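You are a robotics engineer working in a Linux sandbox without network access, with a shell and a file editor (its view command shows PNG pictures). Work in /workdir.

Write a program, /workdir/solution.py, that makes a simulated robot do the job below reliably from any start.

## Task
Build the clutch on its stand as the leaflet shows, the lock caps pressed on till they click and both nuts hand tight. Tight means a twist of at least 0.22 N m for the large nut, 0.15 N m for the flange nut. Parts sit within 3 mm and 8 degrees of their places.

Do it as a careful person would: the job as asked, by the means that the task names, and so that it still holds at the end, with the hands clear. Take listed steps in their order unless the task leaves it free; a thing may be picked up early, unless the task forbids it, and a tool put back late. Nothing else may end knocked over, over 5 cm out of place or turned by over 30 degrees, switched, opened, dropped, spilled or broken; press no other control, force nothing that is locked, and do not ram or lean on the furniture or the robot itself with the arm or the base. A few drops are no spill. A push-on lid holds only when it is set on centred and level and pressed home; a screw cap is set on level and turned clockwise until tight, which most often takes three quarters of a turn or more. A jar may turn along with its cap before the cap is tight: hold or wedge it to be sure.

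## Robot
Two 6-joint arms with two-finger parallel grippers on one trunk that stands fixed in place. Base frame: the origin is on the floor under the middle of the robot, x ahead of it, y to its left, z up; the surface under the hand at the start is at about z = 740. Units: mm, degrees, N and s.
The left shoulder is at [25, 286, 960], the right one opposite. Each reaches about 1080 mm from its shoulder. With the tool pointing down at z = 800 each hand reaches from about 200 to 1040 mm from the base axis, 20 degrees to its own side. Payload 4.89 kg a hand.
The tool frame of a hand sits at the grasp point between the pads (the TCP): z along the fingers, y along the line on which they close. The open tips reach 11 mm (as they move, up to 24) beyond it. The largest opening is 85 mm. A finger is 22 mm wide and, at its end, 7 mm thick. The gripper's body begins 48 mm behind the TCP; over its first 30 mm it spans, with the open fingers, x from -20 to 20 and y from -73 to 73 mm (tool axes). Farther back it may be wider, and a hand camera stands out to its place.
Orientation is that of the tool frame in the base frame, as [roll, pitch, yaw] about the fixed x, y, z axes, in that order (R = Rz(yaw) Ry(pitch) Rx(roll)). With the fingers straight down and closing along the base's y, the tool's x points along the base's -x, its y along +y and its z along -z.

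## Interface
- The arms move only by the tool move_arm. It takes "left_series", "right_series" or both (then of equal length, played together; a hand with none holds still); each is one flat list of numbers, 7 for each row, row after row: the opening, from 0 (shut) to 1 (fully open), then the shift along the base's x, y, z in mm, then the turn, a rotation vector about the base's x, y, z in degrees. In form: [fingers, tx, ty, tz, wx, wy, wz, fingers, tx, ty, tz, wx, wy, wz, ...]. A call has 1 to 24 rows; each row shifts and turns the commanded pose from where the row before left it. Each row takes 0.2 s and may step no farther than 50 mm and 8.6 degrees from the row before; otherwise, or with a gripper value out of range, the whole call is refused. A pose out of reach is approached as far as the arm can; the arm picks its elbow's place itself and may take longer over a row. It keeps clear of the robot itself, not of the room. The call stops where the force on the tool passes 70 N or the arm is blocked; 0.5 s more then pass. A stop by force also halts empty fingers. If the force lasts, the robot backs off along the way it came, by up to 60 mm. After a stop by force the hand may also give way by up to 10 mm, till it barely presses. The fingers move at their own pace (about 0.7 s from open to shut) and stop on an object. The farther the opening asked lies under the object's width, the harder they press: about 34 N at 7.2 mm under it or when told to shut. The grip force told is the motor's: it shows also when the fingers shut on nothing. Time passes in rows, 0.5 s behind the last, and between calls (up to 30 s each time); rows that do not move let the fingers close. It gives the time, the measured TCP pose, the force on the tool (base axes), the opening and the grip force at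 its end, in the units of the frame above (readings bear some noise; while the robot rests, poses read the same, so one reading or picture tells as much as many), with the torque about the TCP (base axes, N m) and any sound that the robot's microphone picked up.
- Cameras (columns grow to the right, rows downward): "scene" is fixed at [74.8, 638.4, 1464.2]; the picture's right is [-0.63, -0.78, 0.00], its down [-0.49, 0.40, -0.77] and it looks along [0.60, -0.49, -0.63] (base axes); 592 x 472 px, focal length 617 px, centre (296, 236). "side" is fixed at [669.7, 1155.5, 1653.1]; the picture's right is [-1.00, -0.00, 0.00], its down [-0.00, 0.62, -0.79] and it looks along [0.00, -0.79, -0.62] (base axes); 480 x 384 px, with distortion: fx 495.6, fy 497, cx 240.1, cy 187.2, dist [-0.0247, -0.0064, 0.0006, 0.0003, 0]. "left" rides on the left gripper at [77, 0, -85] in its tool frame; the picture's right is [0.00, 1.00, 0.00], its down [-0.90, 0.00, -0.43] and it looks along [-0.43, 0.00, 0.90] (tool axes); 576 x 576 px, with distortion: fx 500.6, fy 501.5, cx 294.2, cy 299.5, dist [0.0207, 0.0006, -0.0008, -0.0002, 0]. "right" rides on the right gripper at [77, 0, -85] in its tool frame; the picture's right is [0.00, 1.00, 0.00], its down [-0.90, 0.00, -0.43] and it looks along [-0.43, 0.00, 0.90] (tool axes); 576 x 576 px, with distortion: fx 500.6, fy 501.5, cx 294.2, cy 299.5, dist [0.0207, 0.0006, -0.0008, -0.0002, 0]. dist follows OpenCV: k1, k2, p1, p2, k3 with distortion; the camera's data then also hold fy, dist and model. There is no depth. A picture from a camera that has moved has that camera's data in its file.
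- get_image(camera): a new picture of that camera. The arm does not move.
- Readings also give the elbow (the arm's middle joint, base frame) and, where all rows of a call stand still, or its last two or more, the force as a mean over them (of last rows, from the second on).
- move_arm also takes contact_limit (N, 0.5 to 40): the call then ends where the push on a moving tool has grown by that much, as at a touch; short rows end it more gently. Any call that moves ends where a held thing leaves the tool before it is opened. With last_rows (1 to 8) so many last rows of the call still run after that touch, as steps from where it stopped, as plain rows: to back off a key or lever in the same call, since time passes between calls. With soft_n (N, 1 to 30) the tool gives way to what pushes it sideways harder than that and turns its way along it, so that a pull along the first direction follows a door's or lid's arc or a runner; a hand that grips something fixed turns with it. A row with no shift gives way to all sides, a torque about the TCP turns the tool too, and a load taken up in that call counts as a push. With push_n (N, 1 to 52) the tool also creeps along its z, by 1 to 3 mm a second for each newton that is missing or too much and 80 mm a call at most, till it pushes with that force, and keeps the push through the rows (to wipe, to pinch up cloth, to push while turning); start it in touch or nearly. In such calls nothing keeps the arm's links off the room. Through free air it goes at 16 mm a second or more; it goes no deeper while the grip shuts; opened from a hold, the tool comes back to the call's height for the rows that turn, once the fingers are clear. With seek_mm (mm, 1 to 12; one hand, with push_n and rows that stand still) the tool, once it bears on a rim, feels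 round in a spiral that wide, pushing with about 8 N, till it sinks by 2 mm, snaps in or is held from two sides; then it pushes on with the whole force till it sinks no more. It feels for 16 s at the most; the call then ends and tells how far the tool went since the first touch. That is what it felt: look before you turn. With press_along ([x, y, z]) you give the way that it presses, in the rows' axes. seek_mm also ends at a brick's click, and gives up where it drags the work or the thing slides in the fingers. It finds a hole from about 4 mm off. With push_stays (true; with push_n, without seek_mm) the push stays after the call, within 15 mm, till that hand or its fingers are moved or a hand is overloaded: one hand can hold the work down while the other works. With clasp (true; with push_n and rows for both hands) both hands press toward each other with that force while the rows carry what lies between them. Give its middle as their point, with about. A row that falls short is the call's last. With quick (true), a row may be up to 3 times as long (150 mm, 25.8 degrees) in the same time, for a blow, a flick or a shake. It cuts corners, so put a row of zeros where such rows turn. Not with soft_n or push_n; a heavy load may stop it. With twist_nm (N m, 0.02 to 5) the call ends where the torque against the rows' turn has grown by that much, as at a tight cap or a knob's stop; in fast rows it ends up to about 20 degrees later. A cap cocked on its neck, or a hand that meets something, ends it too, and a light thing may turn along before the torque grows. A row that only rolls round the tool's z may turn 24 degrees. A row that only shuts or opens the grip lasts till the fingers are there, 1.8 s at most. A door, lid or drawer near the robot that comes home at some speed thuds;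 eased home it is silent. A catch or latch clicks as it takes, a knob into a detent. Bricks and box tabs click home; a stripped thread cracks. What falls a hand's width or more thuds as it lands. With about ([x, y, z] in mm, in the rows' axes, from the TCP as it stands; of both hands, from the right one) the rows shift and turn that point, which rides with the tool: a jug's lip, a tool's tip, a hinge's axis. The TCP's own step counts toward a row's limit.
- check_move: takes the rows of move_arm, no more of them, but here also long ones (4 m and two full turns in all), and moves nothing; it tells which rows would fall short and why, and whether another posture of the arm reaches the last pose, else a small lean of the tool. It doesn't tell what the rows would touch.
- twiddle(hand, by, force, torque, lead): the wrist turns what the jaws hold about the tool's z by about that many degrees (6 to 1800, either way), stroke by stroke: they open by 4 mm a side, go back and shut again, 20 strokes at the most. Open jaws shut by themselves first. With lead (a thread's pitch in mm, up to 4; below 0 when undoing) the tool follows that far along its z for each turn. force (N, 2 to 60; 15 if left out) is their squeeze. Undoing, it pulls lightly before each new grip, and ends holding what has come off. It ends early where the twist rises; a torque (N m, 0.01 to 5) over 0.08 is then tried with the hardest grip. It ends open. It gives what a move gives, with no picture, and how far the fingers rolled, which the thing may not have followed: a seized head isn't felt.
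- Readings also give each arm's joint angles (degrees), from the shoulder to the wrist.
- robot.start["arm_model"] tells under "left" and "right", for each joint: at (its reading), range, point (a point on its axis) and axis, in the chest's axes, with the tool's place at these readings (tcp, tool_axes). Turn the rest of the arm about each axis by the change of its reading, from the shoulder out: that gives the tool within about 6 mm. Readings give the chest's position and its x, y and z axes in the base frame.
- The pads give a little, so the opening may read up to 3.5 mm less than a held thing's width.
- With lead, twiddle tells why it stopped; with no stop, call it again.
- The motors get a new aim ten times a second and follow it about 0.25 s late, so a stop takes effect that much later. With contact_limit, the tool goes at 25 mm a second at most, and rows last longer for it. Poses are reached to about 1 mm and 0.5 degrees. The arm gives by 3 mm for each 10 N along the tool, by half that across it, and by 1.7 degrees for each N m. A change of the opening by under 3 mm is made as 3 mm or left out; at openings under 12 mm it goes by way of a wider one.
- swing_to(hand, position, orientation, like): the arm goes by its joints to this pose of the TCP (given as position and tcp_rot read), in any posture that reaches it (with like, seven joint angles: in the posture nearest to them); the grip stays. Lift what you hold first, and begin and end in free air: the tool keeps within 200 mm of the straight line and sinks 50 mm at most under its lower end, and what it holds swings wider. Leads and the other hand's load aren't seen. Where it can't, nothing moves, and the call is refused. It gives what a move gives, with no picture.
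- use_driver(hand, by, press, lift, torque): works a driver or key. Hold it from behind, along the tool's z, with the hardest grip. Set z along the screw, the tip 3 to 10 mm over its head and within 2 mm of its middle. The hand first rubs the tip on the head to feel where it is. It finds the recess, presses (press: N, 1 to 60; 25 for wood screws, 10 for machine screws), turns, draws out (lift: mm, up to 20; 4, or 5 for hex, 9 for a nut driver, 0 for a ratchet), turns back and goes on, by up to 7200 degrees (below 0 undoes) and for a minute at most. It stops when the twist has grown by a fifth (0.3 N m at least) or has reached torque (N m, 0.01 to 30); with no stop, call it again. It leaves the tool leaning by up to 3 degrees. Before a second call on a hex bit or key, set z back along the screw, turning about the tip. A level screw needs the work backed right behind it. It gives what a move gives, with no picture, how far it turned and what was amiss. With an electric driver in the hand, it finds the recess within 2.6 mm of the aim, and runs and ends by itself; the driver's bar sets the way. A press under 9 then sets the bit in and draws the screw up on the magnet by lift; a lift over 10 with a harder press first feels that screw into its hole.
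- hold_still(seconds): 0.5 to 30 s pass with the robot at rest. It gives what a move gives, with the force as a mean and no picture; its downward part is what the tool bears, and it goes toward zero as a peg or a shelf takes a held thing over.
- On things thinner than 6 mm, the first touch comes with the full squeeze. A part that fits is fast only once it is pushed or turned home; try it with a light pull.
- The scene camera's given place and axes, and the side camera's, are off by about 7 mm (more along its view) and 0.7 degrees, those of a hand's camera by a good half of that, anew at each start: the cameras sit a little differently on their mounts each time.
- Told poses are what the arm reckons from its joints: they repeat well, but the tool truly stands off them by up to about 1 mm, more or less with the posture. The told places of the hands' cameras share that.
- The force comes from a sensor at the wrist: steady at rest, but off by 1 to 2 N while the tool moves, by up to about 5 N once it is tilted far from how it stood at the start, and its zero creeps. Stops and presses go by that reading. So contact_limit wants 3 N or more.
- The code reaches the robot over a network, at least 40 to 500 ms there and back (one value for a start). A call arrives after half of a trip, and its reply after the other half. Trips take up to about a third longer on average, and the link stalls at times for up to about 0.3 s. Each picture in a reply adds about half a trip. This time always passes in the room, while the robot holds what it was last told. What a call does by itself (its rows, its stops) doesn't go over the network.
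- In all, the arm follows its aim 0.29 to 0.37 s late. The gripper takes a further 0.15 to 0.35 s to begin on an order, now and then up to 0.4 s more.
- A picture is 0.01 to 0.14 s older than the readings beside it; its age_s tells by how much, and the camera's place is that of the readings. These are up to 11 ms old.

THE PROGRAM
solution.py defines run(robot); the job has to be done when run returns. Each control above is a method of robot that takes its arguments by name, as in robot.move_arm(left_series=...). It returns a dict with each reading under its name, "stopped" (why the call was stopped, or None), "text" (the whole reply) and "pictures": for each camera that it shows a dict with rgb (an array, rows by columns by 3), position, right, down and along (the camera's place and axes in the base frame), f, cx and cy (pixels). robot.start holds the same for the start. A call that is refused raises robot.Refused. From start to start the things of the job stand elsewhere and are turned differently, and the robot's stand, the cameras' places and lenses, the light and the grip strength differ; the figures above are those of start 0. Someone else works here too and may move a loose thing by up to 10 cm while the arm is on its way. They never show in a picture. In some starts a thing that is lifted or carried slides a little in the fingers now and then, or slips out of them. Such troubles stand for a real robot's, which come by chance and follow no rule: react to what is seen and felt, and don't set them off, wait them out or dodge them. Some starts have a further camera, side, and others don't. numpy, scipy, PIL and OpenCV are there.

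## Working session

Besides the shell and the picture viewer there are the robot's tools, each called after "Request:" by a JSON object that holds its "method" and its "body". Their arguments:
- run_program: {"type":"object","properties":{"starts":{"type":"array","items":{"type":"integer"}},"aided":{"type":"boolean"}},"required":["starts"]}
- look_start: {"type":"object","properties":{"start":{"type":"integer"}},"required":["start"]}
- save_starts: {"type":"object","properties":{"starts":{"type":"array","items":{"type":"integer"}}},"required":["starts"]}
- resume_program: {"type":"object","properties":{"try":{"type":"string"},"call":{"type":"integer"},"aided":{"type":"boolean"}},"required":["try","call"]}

Start 0 reads:
clock: 0.0
left_position: [538.3, 157.4, 1086.1]
left_tcp_rot: [-179.9, 0.1, -179.9]
left_wrist_force: [0.0, 0.0, 0.0]
left_torque: [0.0, 0.0, 0.0]
left_grip_width: 85.0
left_finger_force: 0.0
left_joint angles: [14.5, 5.5, 0.0, 92.6, 98.1, 90.0, 14.6]
left_elbow: [97.1, 403.1, 1383.1]
right_position: [664.6, -305.9, 1099.0]
right_tcp_rot: [-180.0, 0.0, 180.0]
right_wrist_force: [0.0, 0.0, 0.0]
right_torque: [0.0, 0.0, 0.0]
right_grip_width: 85.0
right_finger_force: 0.1
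right_joint angles: [-1.9, 14.9, 0.0, 79.4, 94.4, 90.0, -1.9]
right_elbow: [168.9, -417.1, 1371.0]
chest position: [0.1, -0.0, 960.0]
chest axes: [[1.0, 0.0, 0.0], [0.0, 1.0, 0.0], [0.0, 0.0, 1.0]]
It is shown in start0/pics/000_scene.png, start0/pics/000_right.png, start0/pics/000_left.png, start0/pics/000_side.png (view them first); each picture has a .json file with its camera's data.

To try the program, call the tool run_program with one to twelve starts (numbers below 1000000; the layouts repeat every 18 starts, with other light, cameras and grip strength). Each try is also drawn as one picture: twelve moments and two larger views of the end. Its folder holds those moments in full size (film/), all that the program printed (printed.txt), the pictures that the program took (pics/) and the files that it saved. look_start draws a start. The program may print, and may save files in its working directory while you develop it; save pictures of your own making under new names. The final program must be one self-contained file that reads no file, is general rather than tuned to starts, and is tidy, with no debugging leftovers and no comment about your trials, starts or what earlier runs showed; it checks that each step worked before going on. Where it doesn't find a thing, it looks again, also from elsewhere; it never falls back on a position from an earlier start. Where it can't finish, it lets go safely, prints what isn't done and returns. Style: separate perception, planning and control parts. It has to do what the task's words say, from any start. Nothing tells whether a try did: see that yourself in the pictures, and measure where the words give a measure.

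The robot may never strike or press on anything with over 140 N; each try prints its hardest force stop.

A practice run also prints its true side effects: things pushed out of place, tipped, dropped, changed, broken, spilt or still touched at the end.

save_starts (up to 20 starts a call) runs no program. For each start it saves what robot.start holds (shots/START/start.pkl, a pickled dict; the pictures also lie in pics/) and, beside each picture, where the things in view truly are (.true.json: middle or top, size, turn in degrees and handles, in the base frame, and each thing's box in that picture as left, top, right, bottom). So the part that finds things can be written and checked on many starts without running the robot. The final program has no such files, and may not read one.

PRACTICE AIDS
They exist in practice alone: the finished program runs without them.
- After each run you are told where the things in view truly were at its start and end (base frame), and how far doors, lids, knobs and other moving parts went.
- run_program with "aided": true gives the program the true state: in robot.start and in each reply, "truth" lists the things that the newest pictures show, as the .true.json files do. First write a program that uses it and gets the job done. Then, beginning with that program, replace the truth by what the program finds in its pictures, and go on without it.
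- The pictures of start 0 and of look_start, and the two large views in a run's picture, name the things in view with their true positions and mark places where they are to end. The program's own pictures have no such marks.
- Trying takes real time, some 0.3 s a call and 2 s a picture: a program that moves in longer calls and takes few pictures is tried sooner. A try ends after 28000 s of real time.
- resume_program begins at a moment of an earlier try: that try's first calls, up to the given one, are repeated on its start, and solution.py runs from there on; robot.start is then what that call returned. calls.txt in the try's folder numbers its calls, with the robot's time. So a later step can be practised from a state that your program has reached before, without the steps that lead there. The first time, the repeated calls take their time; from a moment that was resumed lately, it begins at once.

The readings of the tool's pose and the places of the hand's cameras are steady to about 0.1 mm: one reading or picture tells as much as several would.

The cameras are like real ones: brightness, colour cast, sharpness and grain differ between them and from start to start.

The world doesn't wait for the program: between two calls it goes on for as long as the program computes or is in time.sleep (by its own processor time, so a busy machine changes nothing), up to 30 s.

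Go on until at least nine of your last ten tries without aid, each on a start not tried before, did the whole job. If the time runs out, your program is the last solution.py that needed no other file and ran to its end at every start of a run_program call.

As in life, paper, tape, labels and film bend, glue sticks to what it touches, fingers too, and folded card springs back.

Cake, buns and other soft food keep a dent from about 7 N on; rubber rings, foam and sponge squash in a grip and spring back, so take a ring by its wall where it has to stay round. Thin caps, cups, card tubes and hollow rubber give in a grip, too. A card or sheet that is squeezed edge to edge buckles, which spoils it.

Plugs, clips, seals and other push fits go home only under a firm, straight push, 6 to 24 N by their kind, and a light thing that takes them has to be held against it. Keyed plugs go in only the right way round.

```bash
cd /workdir && ls -laR . | head -50 && cat start0/pics/*.json && nproc && free -g && python3 -V && pip list 2>/dev/null
```

```text
.:
total 16
drwxr-xr-x  4 agent agent 4096 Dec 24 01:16 .
drwxr-xr-x 22 root  root  4096 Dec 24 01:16 ..
drwxr-xr-x  2 agent agent 4096 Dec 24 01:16 pics
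drwxr-xr-x  3 agent agent 4096 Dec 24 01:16 start0

./pics:
total 8
drwxr-xr-x 2 agent agent 4096 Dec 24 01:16 .
drwxr-xr-x 4 agent agent 4096 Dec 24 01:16 ..

./start0:
total 12
drwxr-xr-x 3 agent agent 4096 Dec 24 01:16 .
drwxr-xr-x 4 agent agent 4096 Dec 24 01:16 ..
drwxr-xr-x 2 agent agent 4096 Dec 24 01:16 pics

./start0/pics:
total 1596
drwxr-xr-x 2 agent agent   4096 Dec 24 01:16 .
drwxr-xr-x 3 agent agent   4096 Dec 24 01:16 ..
-rw-r--r-- 1 agent agent    271 Jan  1  1970 000_left.json
-rw-r--r-- 1 agent agent 359988 Jan  1  1970 000_left.png
-rw-r--r-- 1 agent agent    274 Jan  1  1970 000_right.json
-rw-r--r-- 1 agent agent 517744 Jan  1  1970 000_right.png
-rw-r--r-- 1 agent agent    196 Jan  1  1970 000_scene.json
-rw-r--r-- 1 agent agent 452879 Jan  1  1970 000_scene.png
-rw-r--r-- 1 agent agent    274 Jan  1  1970 000_side.json
-rw-r--r-- 1 agent agent 273316 Jan  1  1970 000_side.png
{"position": [462.0, 157.4, 1170.5], "right": [0.0004, 1.0, -0.0005], "down": [0.9026, -0.0, 0.4305], "along": [0.4305, -0.0006, -0.9026], "f": 500.6, "cx": 294.2, "cy": 299.5, "fy": 501.5, "dist": [0.0207, 0.0006, -0.0008, -0.0002, 0], "model": "radial", "age_s": 0.048}{"position": [587.8, -306.1, 1183.3], "right": [0.001, 1.0, -0.0002], "down": [0.9027, -0.0008, 0.4302], "along": [0.4302, -0.0006, -0.9027], "f": 500.6, "cx": 294.2, "cy": 299.5, "fy": 501.5, "dist": [0.0207, 0.0006, -0.0008, -0.0002, 0], "model": "radial", "age_s": 0.036}{"position": [74.8, 638.4, 1464.2], "right": [-0.6287, -0.7776, 0.0], "down": [-0.4927, 0.3983, -0.7737], "along": [0.6017, -0.4864, -0.6336], "f": 616.8, "cx": 296.0, "cy": 236.0, "age_s": 0.026}{"position": [669.7, 1155.5, 1653.1], "right": [-1.0, -0.0044, 0.0], "down": [-0.0027, 0.6174, -0.7867], "along": [0.0035, -0.7867, -0.6174], "f": 495.6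, "cx": 240.1, "cy": 187.2, "fy": 497.0, "dist": [-0.0247, -0.0064, 0.0006, 0.0003, 0], "model": "radial", "age_s": 0.035}2
               total        used        free      shared  buff/cache   available
Mem:               3           0           3           0           0           3
Swap:              0           0           0
Python 3.13.15
```

View /workdir/start0/pics/000_scene.png

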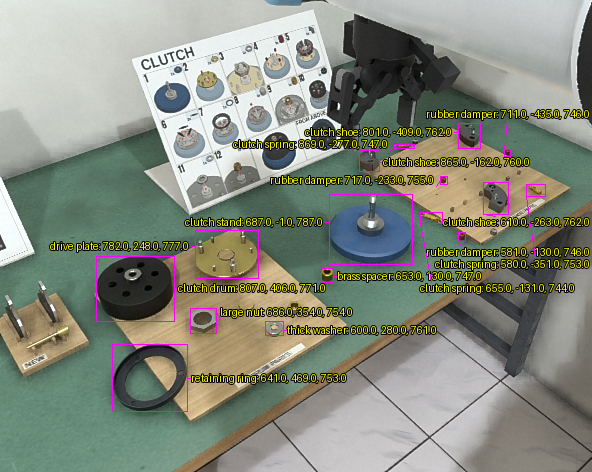

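View /workdir/start0/pics/000_right.png

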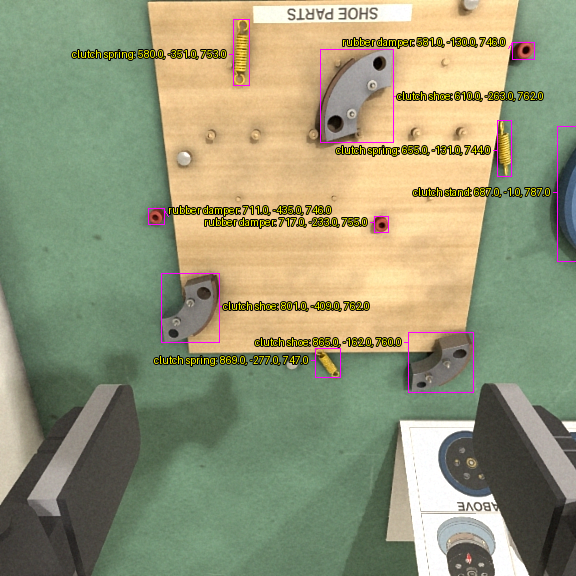

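View /workdir/start0/pics/000_left.png

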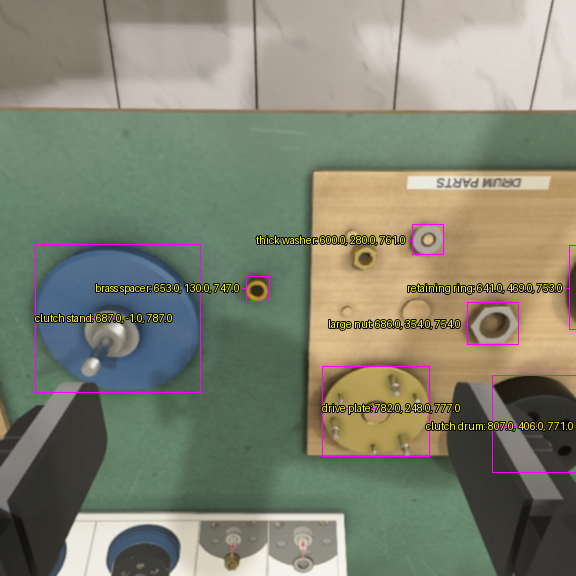

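View /workdir/start0/pics/000_side.png

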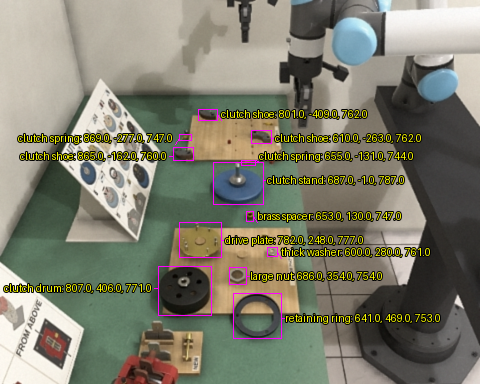

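Request:
{"method": "save_starts", "body": {"starts": [0,1,2,3,4,5,6,7,8,9,10,11,12,13,14,15,16,17]}}

```text
shots/0: start.pkl, pics/000_scene.true.json, pics/000_right.true.json, pics/000_left.true.json, pics/000_side.true.json
shots/1: start.pkl, pics/000_scene.true.json, pics/000_right.true.json, pics/000_left.true.json, pics/000_side.true.json
shots/2: start.pkl, pics/000_scene.true.json, pics/000_right.true.json, pics/000_left.true.json, pics/000_side.true.json
shots/3: start.pkl, pics/000_scene.true.json, pics/000_right.true.json, pics/000_left.true.json, pics/000_side.true.json
shots/4: start.pkl, pics/000_scene.true.json, pics/000_right.true.json, pics/000_left.true.json, pics/000_side.true.json
shots/5: start.pkl, pics/000_scene.true.json, pics/000_right.true.json, pics/000_left.true.json, pics/000_side.true.json
shots/6: start.pkl, pics/000_scene.true.json, pics/000_right.true.json, pics/000_left.true.json, pics/000_side.true.json
shots/7: start.pkl, pics/000_scene.true.json, pics/000_right.true.json, pics/000_left.true.json, pics/000_side.true.json
shots/8: start.pkl, pics/000_scene.true.json, pics/000_right.true.json, pics/000_left.true.json, pics/000_side.true.json
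shots/9: start.pkl, pics/000_scene.true.json, pics/000_right.true.json, pics/000_left.true.json, pics/000_side.true.json
shots/10: start.pkl, pics/000_scene.true.json, pics/000_right.true.json, pics/000_left.true.json, pics/000_side.true.json
shots/11: start.pkl, pics/000_scene.true.json, pics/000_right.true.json, pics/000_left.true.json, pics/000_side.true.json
shots/12: start.pkl, pics/000_scene.true.json, pics/000_right.true.json, pics/000_left.true.json, pics/000_side.true.json
shots/13: start.pkl, pics/000_scene.true.json, pics/000_right.true.json, pics/000_left.true.json, pics/000_side.true.json
shots/14: start.pkl, pics/000_scene.true.json, pics/000_right.true.json, pics/000_left.true.json, pics/000_side.true.json
shots/15: start.pkl, pics/000_scene.true.json, pics/000_right.true.json, pics/000_left.true.json, pics/000_side.true.json
shots/16: start.pkl, pics/000_scene.true.json, pics/000_right.true.json, pics/000_left.true.json, pics/000_side.true.json
shots/17: start.pkl, pics/000_scene.true.json, pics/000_right.true.json, pics/000_left.true.json, pics/000_side.true.json
```

```bash
cd /workdir && ls shots/0 shots/0/pics; python3 -c "
import json
for c in ['scene','right','left','side']:
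    d=json.load(open(f'shots/0/pics/000_{c}.true.json'))
    print(c)
    if isinstance(d,list):
        for x in d: print(x)
    else: print(json.dumps(d)[:6000])
import pickle
s=pickle.load(open('shots/0/start.pkl','rb'))
for k,v in s.items():
    if k=='pictures':
        for kk,vv in v.items(): print(kk,{a:(b if a!='rgb' else b.shape) for a,b in vv.items()})
    else: print(k,v)
"; python3 -c "
import cv2,scipy,numpy,PIL; print(cv2.__version__,scipy.__version__,numpy.__version__,PIL.__version__)"; python3 -c "
import pkgutil; print([m.name for m in pkgutil.iter_modules() if 'site-packages' in str(m.module_finder)])"; which gcc g++ cc clang
```

```text
shots/0:
pics
start.pkl

shots/0/pics:
000_left.json
000_left.png
000_left.true.json
000_right.json
000_right.png
000_right.true.json
000_scene.json
000_scene.png
000_scene.true.json
000_side.json
000_side.png
000_side.true.json
scene
{"time_s": 0.0, "things": [{"name": "clutch stand", "centre": [687.0, -1.0, 787.0], "size": [150.0, 150.0, 94.0], "yaw": -152.0, "tilt": 0, "foot_top_z": [740.0, 833.0], "box": [329, 194, 412, 264]}, {"name": "drive plate", "centre": [782.0, 248.0, 777.0], "size": [108.0, 108.0, 28.0], "yaw": -90.0, "tilt": 0, "foot_top_z": [763.0, 791.0], "box": [195, 230, 258, 278]}, {"name": "clutch drum", "centre": [807.0, 406.0, 771.0], "size": [118.0, 118.0, 45.0], "yaw": -166.0, "tilt": 0, "foot_top_z": [749.0, 794.0], "box": [96, 256, 174, 321]}, {"name": "retaining ring", "centre": [641.0, 469.0, 753.0], "size": [105.0, 105.0, 10.0], "yaw": 105.0, "tilt": 9, "foot_top_z": [738.0, 767.0], "box": [112, 344, 187, 411]}, {"name": "brass spacer", "centre": [653.0, 130.0, 747.0], "size": [20.0, 20.0, 14.0], "yaw": 169.0, "tilt": 0, "foot_top_z": [740.0, 754.0], "box": [321, 268, 333, 282]}, {"name": "thick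 washer", "centre": [600.0, 280.0, 761.0], "size": [26.0, 26.0, 3.0], "yaw": -90.0, "tilt": 0, "foot_top_z": [760.0, 763.0], "box": [265, 321, 283, 335]}, {"name": "clutch shoe", "centre": [865.0, -162.0, 760.0], "size": [39.0, 85.0, 27.0], "yaw": 56.0, "tilt": 13, "foot_top_z": [737.0, 784.0], "box": [359, 150, 379, 171]}, {"name": "rubber damper", "centre": [581.0, -130.0, 746.0], "size": [12.0, 12.0, 12.0], "yaw": 93.0, "tilt": 0, "foot_top_z": [740.0, 752.0], "box": [458, 232, 465, 241]}, {"name": "clutch spring", "centre": [580.0, -351.0, 753.0], "size": [46.0, 9.0, 9.0], "yaw": 173.0, "tilt": 0, "foot_top_z": [749.0, 758.0], "box": [526, 184, 545, 196]}, {"name": "clutch shoe", "centre": [610.0, -263.0, 762.0], "size": [39.0, 85.0, 27.0], "yaw": -126.0, "tilt": 0, "foot_top_z": [749.0, 776.0], "box": [483, 182, 508, 214]}, {"name": "rubber damper", "centre": [717.0, -233.0, 755.0], "size": [12.0, 12.0, 12.0], "yaw": -18.0, "tilt": 0, "foot_top_z": [749.0, 761.0], "box": [440, 176, 447, 184]}, {"name": "clutch spring", "centre": [869.0, -277.0, 747.0], "size": [46.0, 9.0, 9.0], "yaw": 29.0, "tilt": 12, "foot_top_z": [738.0, 756.0], "box": [394, 144, 414, 148]}, {"name": "clutch shoe", "centre": [801.0, -409.0, 762.0], "size": [39.0, 85.0, 27.0], "yaw": 53.0, "tilt": 0, "foot_top_z": [749.0, 776.0], "box": [458, 123, 480, 148]}, {"name": "rubber damper", "centre": [711.0, -435.0, 746.0], "size": [12.0, 12.0, 12.0], "yaw": 107.0, "tilt": 0, "foot_top_z": [740.0, 752.0], "box": [504, 149, 510, 156]}, {"name": "clutch spring", "centre": [655.0, -131.0, 744.0], "size": [46.0, 9.0, 9.0], "yaw": -164.0, "tilt": 60, "foot_top_z": [738.0, 751.0], "box": [420, 212, 442, 223]}, {"name": "large nut", "centre": [686.0, 354.0, 754.0], "size": [39.0, 45.0, 10.0], "yaw": -57.0, "tilt":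 0, "foot_top_z": [749.0, 759.0], "box": [190, 308, 216, 333]}]}
right
{"time_s": 0.0, "things": [{"name": "clutch stand", "centre": [687.0, -1.0, 787.0], "size": [150.0, 150.0, 94.0], "yaw": -152.0, "tilt": 0, "foot_top_z": [740.0, 833.0], "box": [557, 126, 594, 261]}, {"name": "drive plate", "centre": [782.0, 248.0, 777.0], "size": [108.0, 108.0, 28.0], "yaw": -90.0, "tilt": 0, "foot_top_z": [763.0, 791.0]}, {"name": "clutch drum", "centre": [807.0, 406.0, 771.0], "size": [118.0, 118.0, 45.0], "yaw": -166.0, "tilt": 0, "foot_top_z": [749.0, 794.0]}, {"name": "retaining ring", "centre": [641.0, 469.0, 753.0], "size": [105.0, 105.0, 10.0], "yaw": 105.0, "tilt": 9, "foot_top_z": [738.0, 767.0]}, {"name": "brass spacer", "centre": [653.0, 130.0, 747.0], "size": [20.0, 20.0, 14.0], "yaw": 169.0, "tilt": 0, "foot_top_z": [740.0, 754.0]}, {"name": "thick washer", "centre": [600.0, 280.0, 761.0], "size": [26.0, 26.0, 3.0], "yaw": -90.0, "tilt": 0, "foot_top_z": [760.0, 763.0]}, {"name": "clutch shoe", "centre": [865.0, -162.0, 760.0], "size": [39.0, 85.0, 27.0], "yaw": 56.0, "tilt": 13, "foot_top_z": [737.0, 784.0], "box": [408, 332, 473, 392]}, {"name": "rubber damper", "centre": [581.0, -130.0, 746.0], "size": [12.0, 12.0, 12.0], "yaw": 93.0, "tilt": 0, "foot_top_z": [740.0, 752.0], "box": [512, 42, 534, 59]}, {"name": "clutch spring", "centre": [580.0, -351.0, 753.0], "size": [46.0, 9.0, 9.0], "yaw": 173.0, "tilt": 0, "foot_top_z": [749.0, 758.0], "box": [233, 19, 249, 85]}, {"name": "clutch shoe", "centre": [610.0, -263.0, 762.0], "size": [39.0, 85.0, 27.0], "yaw": -126.0, "tilt": 0, "foot_top_z": [749.0, 776.0], "box": [320, 49, 393, 142]}, {"name": "rubber damper", "centre": [717.0, -233.0, 755.0], "size": [12.0, 12.0, 12.0], "yaw": -18.0, "tilt": 0, "foot_top_z": [749.0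, 761.0], "box": [374, 216, 388, 232]}, {"name": "clutch spring", "centre": [869.0, -277.0, 747.0], "size": [46.0, 9.0, 9.0], "yaw": 29.0, "tilt": 12, "foot_top_z": [738.0, 756.0], "box": [315, 348, 340, 377]}, {"name": "clutch shoe", "centre": [801.0, -409.0, 762.0], "size": [39.0, 85.0, 27.0], "yaw": 53.0, "tilt": 0, "foot_top_z": [749.0, 776.0], "box": [161, 273, 219, 342]}, {"name": "rubber damper", "centre": [711.0, -435.0, 746.0], "size": [12.0, 12.0, 12.0], "yaw": 107.0, "tilt": 0, "foot_top_z": [740.0, 752.0], "box": [148, 208, 164, 224]}, {"name": "clutch spring", "centre": [655.0, -131.0, 744.0], "size": [46.0, 9.0, 9.0], "yaw": -164.0, "tilt": 60, "foot_top_z": [738.0, 751.0], "box": [497, 120, 511, 176]}, {"name": "large nut", "centre": [686.0, 354.0, 754.0], "size": [39.0, 45.0, 10.0], "yaw": -57.0, "tilt": 0, "foot_top_z": [749.0, 759.0]}]}
left
{"time_s": 0.0, "things": [{"name": "clutch stand", "centre": [687.0, -1.0, 787.0], "size": [150.0, 150.0, 94.0], "yaw": -152.0, "tilt": 0, "foot_top_z": [740.0, 833.0], "box": [35, 244, 200, 392]}, {"name": "drive plate", "centre": [782.0, 248.0, 777.0], "size": [108.0, 108.0, 28.0], "yaw": -90.0, "tilt": 0, "foot_top_z": [763.0, 791.0], "box": [322, 366, 429, 456]}, {"name": "clutch drum", "centre": [807.0, 406.0, 771.0], "size": [118.0, 118.0, 45.0], "yaw": -166.0, "tilt": 0, "foot_top_z": [749.0, 794.0], "box": [492, 375, 594, 472]}, {"name": "retaining ring", "centre": [641.0, 469.0, 753.0], "size": [105.0, 105.0, 10.0], "yaw": 105.0, "tilt": 9, "foot_top_z": [738.0, 767.0], "box": [569, 245, 594, 329]}, {"name": "brass spacer", "centre": [653.0, 130.0, 747.0], "size": [20.0, 20.0, 14.0], "yaw": 169.0, "tilt": 0, "foot_top_z": [740.0, 754.0], "box": [246, 276, 269, 301]}, {"name": "thick washer", "centre": [600.0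, 280.0, 761.0], "size": [26.0, 26.0, 3.0], "yaw": -90.0, "tilt": 0, "foot_top_z": [760.0, 763.0], "box": [412, 224, 443, 254]}, {"name": "clutch shoe", "centre": [865.0, -162.0, 760.0], "size": [39.0, 85.0, 27.0], "yaw": 56.0, "tilt": 13, "foot_top_z": [737.0, 784.0]}, {"name": "rubber damper", "centre": [581.0, -130.0, 746.0], "size": [12.0, 12.0, 12.0], "yaw": 93.0, "tilt": 0, "foot_top_z": [740.0, 752.0]}, {"name": "clutch spring", "centre": [580.0, -351.0, 753.0], "size": [46.0, 9.0, 9.0], "yaw": 173.0, "tilt": 0, "foot_top_z": [749.0, 758.0]}, {"name": "clutch shoe", "centre": [610.0, -263.0, 762.0], "size": [39.0, 85.0, 27.0], "yaw": -126.0, "tilt": 0, "foot_top_z": [749.0, 776.0]}, {"name": "rubber damper", "centre": [717.0, -233.0, 755.0], "size": [12.0, 12.0, 12.0], "yaw": -18.0, "tilt": 0, "foot_top_z": [749.0, 761.0]}, {"name": "clutch spring", "centre": [869.0, -277.0, 747.0], "size": [46.0, 9.0, 9.0], "yaw": 29.0, "tilt": 12, "foot_top_z": [738.0, 756.0]}, {"name": "clutch shoe", "centre": [801.0, -409.0, 762.0], "size": [39.0, 85.0, 27.0], "yaw": 53.0, "tilt": 0, "foot_top_z": [749.0, 776.0]}, {"name": "rubber damper", "centre": [711.0, -435.0, 746.0], "size": [12.0, 12.0, 12.0], "yaw": 107.0, "tilt": 0, "foot_top_z": [740.0, 752.0]}, {"name": "clutch spring", "centre": [655.0, -131.0, 744.0], "size": [46.0, 9.0, 9.0], "yaw": -164.0, "tilt": 60, "foot_top_z": [738.0, 751.0]}, {"name": "large nut", "centre": [686.0, 354.0, 754.0], "size": [39.0, 45.0, 10.0], "yaw": -57.0, "tilt": 0, "foot_top_z": [749.0, 759.0], "box": [467, 302, 518, 344]}]}
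side
{"time_s": 0.0, "things": [{"name": "clutch stand", "centre": [687.0, -1.0, 787.0], "size": [150.0, 150.0, 94.0], "yaw": -152.0, "tilt": 0, "foot_top_z": [740.0, 833.0], "box": [213, 162, 263, 204]}, {"name": "drive plate", "centre": [782.0, 248.0, 777.0], "size": [108.0, 108.0, 28.0], "yaw": -90.0, "tilt": 0, "foot_top_z": [763.0, 791.0], "box": [179, 222, 221, 257]}, {"name": "clutch drum", "centre": [807.0, 406.0, 771.0], "size": [118.0, 118.0, 45.0], "yaw": -166.0, "tilt": 0, "foot_top_z": [749.0, 794.0], "box": [158, 266, 211, 315]}, {"name": "retaining ring", "centre": [641.0, 469.0, 753.0], "size": [105.0, 105.0, 10.0], "yaw": 105.0, "tilt": 9, "foot_top_z": [738.0, 767.0], "box": [233, 293, 281, 338]}, {"name": "brass spacer", "centre": [653.0, 130.0, 747.0], "size": [20.0, 20.0, 14.0], "yaw": 169.0, "tilt": 0, "foot_top_z": [740.0, 754.0], "box": [246, 211, 253, 221]}, {"name": "thick washer", "centre": [600.0, 280.0, 761.0], "size": [26.0, 26.0, 3.0], "yaw": -90.0, "tilt": 0, "foot_top_z": [760.0, 763.0], "box": [267, 247, 277, 256]}, {"name": "clutch shoe", "centre": [865.0, -162.0, 760.0], "size": [39.0, 85.0, 27.0], "yaw": 56.0, "tilt": 13, "foot_top_z": [737.0, 784.0], "box": [173, 147, 193, 160]}, {"name": "rubber damper", "centre": [581.0, -130.0, 746.0], "size": [12.0, 12.0, 12.0], "yaw": 93.0, "tilt": 0, "foot_top_z": [740.0, 752.0]}, {"name": "clutch spring", "centre": [580.0, -351.0, 753.0], "size": [46.0, 9.0, 9.0], "yaw": 173.0, "tilt": 0, "foot_top_z": [749.0, 758.0]}, {"name": "clutch shoe", "centre": [610.0, -263.0, 762.0], "size": [39.0, 85.0, 27.0], "yaw": -126.0, "tilt": 0, "foot_top_z": [749.0, 776.0], "box": [251, 130, 271, 143]}, {"name": "rubber damper", "centre": [717.0, -233.0, 755.0], "size": [12.0, 12.0, 12.0], "yaw": -18.0, "tilt":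 0, "foot_top_z": [749.0, 761.0]}, {"name": "clutch spring", "centre": [869.0, -277.0, 747.0], "size": [46.0, 9.0, 9.0], "yaw": 29.0, "tilt": 12, "foot_top_z": [738.0, 756.0], "box": [179, 134, 191, 140]}, {"name": "clutch shoe", "centre": [801.0, -409.0, 762.0], "size": [39.0, 85.0, 27.0], "yaw": 53.0, "tilt": 0, "foot_top_z": [749.0, 776.0], "box": [198, 109, 217, 120]}, {"name": "rubber damper", "centre": [711.0, -435.0, 746.0], "size": [12.0, 12.0, 12.0], "yaw": 107.0, "tilt": 0, "foot_top_z": [740.0, 752.0]}, {"name": "clutch spring", "centre": [655.0, -131.0, 744.0], "size": [46.0, 9.0, 9.0], "yaw": -164.0, "tilt": 60, "foot_top_z": [738.0, 751.0], "box": [241, 160, 255, 165]}, {"name": "large nut", "centre": [686.0, 354.0, 754.0], "size": [39.0, 45.0, 10.0], "yaw": -57.0, "tilt": 0, "foot_top_z": [749.0, 759.0], "box": [229, 267, 246, 284]}]}
stopped None
text clock: 0.0
left_position: [538.3, 157.4, 1086.1]
left_tcp_rot: [-179.9, 0.1, -179.9]
left_wrist_force: [0.0, 0.0, 0.0]
left_torque: [0.0, 0.0, 0.0]
left_grip_width: 85.0
left_finger_force: 0.0
left_joint angles: [14.5, 5.5, 0.0, 92.6, 98.1, 90.0, 14.6]
left_elbow: [97.1, 403.1, 1383.1]
right_position: [664.6, -305.9, 1099.0]
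right_tcp_rot: [-180.0, 0.0, 180.0]
right_wrist_force: [0.0, 0.0, 0.0]
right_torque: [0.0, 0.0, 0.0]
right_grip_width: 85.0
right_finger_force: 0.1
right_joint angles: [-1.9, 14.9, 0.0, 79.4, 94.4, 90.0, -1.9]
right_elbow: [168.9, -417.1, 1371.0]
chest position: [0.1, -0.0, 960.0]
chest axes: [[1.0, 0.0, 0.0], [0.0, 1.0, 0.0], [0.0, 0.0, 1.0]]
clock 0.0
left_position [538.3, 157.4, 1086.1]
left_tcp_rot [-179.9, 0.1, -179.9]
left_wrist_force [0.0, 0.0, 0.0]
left_torque [0.0, 0.0, 0.0]
left_grip_width 85.0
left_finger_force 0.0
left_joint angles [14.5, 5.5, 0.0, 92.6, 98.1, 90.0, 14.6]
left_elbow [97.1, 403.1, 1383.1]
right_position [664.6, -305.9, 1099.0]
right_tcp_rot [-180.0, 0.0, 180.0]
right_wrist_force [0.0, 0.0, 0.0]
right_torque [0.0, 0.0, 0.0]
right_grip_width 85.0
right_finger_force 0.1
right_joint angles [-1.9, 14.9, 0.0, 79.4, 94.4, 90.0, -1.9]
right_elbow [168.9, -417.1, 1371.0]
chest position [0.1, -0.0, 960.0]
chest axes [[1.0, 0.0, 0.0], [0.0, 1.0, 0.0], [0.0, 0.0, 1.0]]
scene {'position': array([  74.8,  638.4, 1464.2]), 'right': array([-0.6287, -0.7776,  0.    ]), 'down': array([-0.4927,  0.3983, -0.7737]), 'along': array([ 0.6017, -0.4864, -0.6336]), 'f': 616.8, 'cx': 296.0, 'cy': 236.0, 'age_s': 0.026, 'rgb': (472, 592, 3)}
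right {'position': array([ 587.8, -306.1, 1183.3]), 'right': array([ 1.e-03,  1.e+00, -2.e-04]), 'down': array([ 9.027e-01, -8.000e-04,  4.302e-01]), 'along': array([ 4.302e-01, -6.000e-04, -9.027e-01]), 'f': 500.6, 'cx': 294.2, 'cy': 299.5, 'fy': 501.5, 'dist': array([ 0.0207,  0.0006, -0.0008, -0.0002,  0.    ]), 'model': 'radial', 'age_s': 0.036, 'rgb': (576, 576, 3)}
left {'position': array([ 462. ,  157.4, 1170.5]), 'right': array([ 4.e-04,  1.e+00, -5.e-04]), 'down': array([ 0.9026, -0.    ,  0.4305]), 'along': array([ 4.305e-01, -6.000e-04, -9.026e-01]), 'f': 500.6, 'cx': 294.2, 'cy': 299.5, 'fy': 501.5, 'dist': array([ 0.0207,  0.0006, -0.0008, -0.0002,  0.    ]), 'model': 'radial', 'age_s': 0.048, 'rgb': (576, 576, 3)}
side {'position': array([ 669.7, 1155.5, 1653.1]), 'right': array([-1.    , -0.0044,  0.    ]), 'down': array([-0.0027,  0.6174, -0.7867]), 'along': array([ 0.0035, -0.7867, -0.6174]), 'f': 495.6, 'cx': 240.1, 'cy': 187.2, 'fy': 497.0, 'dist': array([-0.0247, -0.0064,  0.0006,  0.0003,  0.    ]), 'model': 'radial', 'age_s': 0.035, 'rgb': (384, 480, 3)}
arm_model {'left': {'at': [14.54, 5.47, 0.0, 92.6, 98.14, 89.96, 14.6], 'range': [[-170.0, 170.0], [-95.0, 112.0], [0.0, 0.0], [2.0, 164.0], [-66.0, 273.0], [-170.0, 170.0], [-175.0, 175.0]], 'point': [[60.0, 420.0, 0.0], [25.4, 286.4, 0.0], [25.4, 286.4, 0.0], [97.5, 403.0, 423.1], [473.2, 305.6, 368.0], [441.3, 182.7, 368.0], [538.2, 157.4, 268.1]], 'axis': [[0.0, 0.0, -1.0], [0.2511, 0.968, 0.0], [0.0, 0.0, 0.0], [0.2511, 0.968, 0.0], [-0.2511, -0.968, 0.0], [0.968, -0.2511, 0.0011], [-0.0009, 0.001, 1.0]], 'slides': [False, False, False, False, False, False, False], 'tcp': [538.3, 157.3, 126.1], 'tool_axes': [[-1.0, -0.0009, -0.0009], [-0.0009, 1.0, -0.001], [0.0009, -0.001, -1.0]]}, 'right': {'at':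 [-1.88, 14.91, 0.0, 79.43, 94.37, 90.01, -1.88], 'range': [[-170.0, 170.0], [-95.0, 112.0], [0.0, 0.0], [2.0, 164.0], [-66.0, 273.0], [-170.0, 170.0], [-175.0, 175.0]], 'point': [[60.0, -420.0, 0.0], [64.5, -282.1, 0.0], [64.5, -282.1, 0.0], [169.5, -416.6, 410.7], [560.2, -429.5, 381.0], [564.3, -302.5, 381.0], [664.3, -305.8, 281.1]], 'axis': [[0.0, 0.0, 1.0], [0.0329, 0.9995, 0.0], [0.0, 0.0, 0.0], [0.0329, 0.9995, 0.0], [-0.0329, -0.9995, 0.0], [-0.9995, 0.0329, -0.0005], [0.0005, -0.0002, -1.0]], 'slides': [False, False, False, False, False, False, False], 'tcp': [664.4, -305.9, 139.0], 'tool_axes': [[-1.0, 0.0001, -0.0005], [0.0001, 1.0, -0.0002], [0.0005, -0.0002, -1.0]]}}
4.12.0 1.16.1 2.3.5 12.3.0
['OpenGL', 'PIL', 'absl', 'etils', 'fsspec', 'glfw', 'importlib_resources', 'mujoco', 'numpy', 'scipy', 'typing_extensions', 'zipp']which: no gcc in (/usr/local/sbin:/usr/local/bin:/usr/sbin:/usr/bin:/sbin:/bin)
which: no g++ in (/usr/local/sbin:/usr/local/bin:/usr/sbin:/usr/bin:/sbin:/bin)
which: no cc in (/usr/local/sbin:/usr/local/bin:/usr/sbin:/usr/bin:/sbin:/bin)
which: no clang in (/usr/local/sbin:/usr/local/bin:/usr/sbin:/usr/bin:/sbin:/bin)
```

```bash
cd /workdir && mkdir -p view dev && cat > dev/mont.py <<'E'
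import sys, cv2, numpy as np
def mont(files, out, cols=3, scale=1.0, labels=None):
    ims=[cv2.imread(f) if isinstance(f,str) else f for f in files]
    ims=[cv2.resize(i,None,fx=scale,fy=scale,interpolation=cv2.INTER_AREA if scale<1 else cv2.INTER_CUBIC) for i in ims]
    h=max(i.shape[0] for i in ims); w=max(i.shape[1] for i in ims)
    rows=(len(ims)+cols-1)//cols
    M=np.zeros((rows*h,cols*w,3),np.uint8)
    for k,i in enumerate(ims):
        r,c=divmod(k,cols); M[r*h:r*h+i.shape[0],c*w:c*w+i.shape[1]]=i
        lab=labels[k] if labels else (files[k][-28:] if isinstance(files[k],str) else str(k))
        cv2.putText(M,lab,(c*w+3,r*h+12),0,0.4,(0,0,0),3);cv2.putText(M,lab,(c*w+3,r*h+12),0,0.4,(0,255,255),1)
    cv2.imwrite(out,M)
if __name__=='__main__':
    mont(sys.argv[4:],sys.argv[1],int(sys.argv[2]),float(sys.argv[3]))
E
python3 dev/mont.py view/a.png 3 1 shots/{0,1,2,3,4,5,6,7,8}/pics/000_scene.png; python3 dev/mont.py view/b.png 3 1 shots/{9,10,11,12,13,14,15,16,17}/pics/000_scene.png
python3 -c "
import json,collections
for s in range(18):
    d=json.load(open(f'shots/{s}/pics/000_scene.true.json'))['things']
    print(s,dict(collections.Counter(t['name'] for t in d)))
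"
```

```text
0 {'clutch stand': 1, 'drive plate': 1, 'clutch drum': 1, 'retaining ring': 1, 'brass spacer': 1, 'thick washer': 1, 'clutch shoe': 3, 'rubber damper': 3, 'clutch spring': 3, 'large nut': 1}
1 {'clutch stand': 1, 'drive plate': 1, 'clutch drum': 1, 'retaining ring': 1, 'brass spacer': 1, 'thick washer': 1, 'clutch shoe': 3, 'rubber damper': 3, 'clutch spring': 3, 'large nut': 1}
2 {'clutch stand': 1, 'drive plate': 1, 'clutch drum': 1, 'retaining ring': 1, 'brass spacer': 1, 'thick washer': 1, 'clutch shoe': 3, 'rubber damper': 3, 'clutch spring': 3, 'large nut': 1}
3 {'clutch stand': 1, 'drive plate': 1, 'clutch drum': 1, 'retaining ring': 1, 'brass spacer': 1, 'thick washer': 1, 'clutch shoe': 3, 'rubber damper': 3, 'clutch spring': 3, 'large nut': 1}
4 {'clutch stand': 1, 'drive plate': 1, 'clutch drum': 1, 'retaining ring': 1, 'brass spacer': 1, 'thick washer': 1, 'clutch shoe': 3, 'rubber damper': 3, 'clutch spring': 3, 'large nut': 1}
5 {'clutch stand': 1, 'drive plate': 1, 'clutch drum': 1, 'retaining ring': 1, 'brass spacer': 1, 'thick washer': 1, 'clutch shoe': 3, 'rubber damper': 3, 'clutch spring': 3, 'large nut': 1}
6 {'clutch stand': 1, 'drive plate': 1, 'clutch drum': 1, 'retaining ring': 1, 'brass spacer': 1, 'thick washer': 1, 'clutch shoe': 3, 'rubber damper': 2, 'clutch spring': 3, 'large nut': 1, 'flange nut': 1}
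7 {'clutch stand': 1, 'drive plate': 1, 'clutch drum': 1, 'retaining ring': 1, 'brass spacer': 1, 'thick washer': 1, 'clutch shoe': 3, 'rubber damper': 3, 'clutch spring': 3, 'large nut': 1}
8 {'clutch stand': 1, 'drive plate': 1, 'clutch drum': 1, 'retaining ring': 1, 'brass spacer': 1, 'thick washer': 1, 'clutch shoe': 3, 'rubber damper': 3, 'clutch spring': 3, 'large nut': 1}
9 {'clutch stand': 1, 'drive plate': 1, 'clutch drum': 1, 'retaining ring': 1, 'brass spacer': 1, 'thick washer': 1, 'clutch shoe': 3, 'rubber damper': 3, 'clutch spring': 3, 'large nut': 1}
10 {'clutch stand': 1, 'drive plate': 1, 'clutch drum': 1, 'retaining ring': 1, 'brass spacer': 1, 'thick washer': 1, 'clutch shoe': 3, 'rubber damper': 3, 'clutch spring': 3, 'large nut': 1}
11 {'clutch stand': 1, 'drive plate': 1, 'clutch drum': 1, 'retaining ring': 1, 'brass spacer': 1, 'thick washer': 1, 'clutch shoe': 3, 'rubber damper': 3, 'clutch spring': 3, 'large nut': 1}
12 {'clutch stand': 1, 'drive plate': 1, 'clutch drum': 1, 'retaining ring': 1, 'brass spacer': 1, 'thick washer': 1, 'clutch shoe': 3, 'rubber damper': 3, 'clutch spring': 3, 'large nut': 1}
13 {'clutch stand': 1, 'drive plate': 1, 'clutch drum': 1, 'retaining ring': 1, 'brass spacer': 1, 'thick washer': 1, 'clutch shoe': 3, 'rubber damper': 3, 'clutch spring': 3, 'large nut': 1}
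14 {'clutch stand': 1, 'drive plate': 1, 'clutch drum': 1, 'retaining ring': 1, 'brass spacer': 1, 'thick washer': 1, 'clutch shoe': 3, 'rubber damper': 3, 'clutch spring': 3, 'large nut': 1}
15 {'clutch stand': 1, 'drive plate': 1, 'clutch drum': 1, 'retaining ring': 1, 'brass spacer': 1, 'thick washer': 1, 'clutch shoe': 3, 'rubber damper': 3, 'clutch spring': 3, 'large nut': 1}
16 {'clutch stand': 1, 'drive plate': 1, 'clutch drum': 1, 'retaining ring': 1, 'brass spacer': 1, 'thick washer': 1, 'clutch shoe': 3, 'rubber damper': 3, 'clutch spring': 3, 'large nut': 1}
17 {'clutch stand': 1, 'drive plate': 1, 'clutch drum': 1, 'retaining ring': 1, 'brass spacer': 1, 'thick washer': 1, 'clutch shoe': 3, 'rubber damper': 3, 'clutch spring': 3, 'large nut': 1}
```

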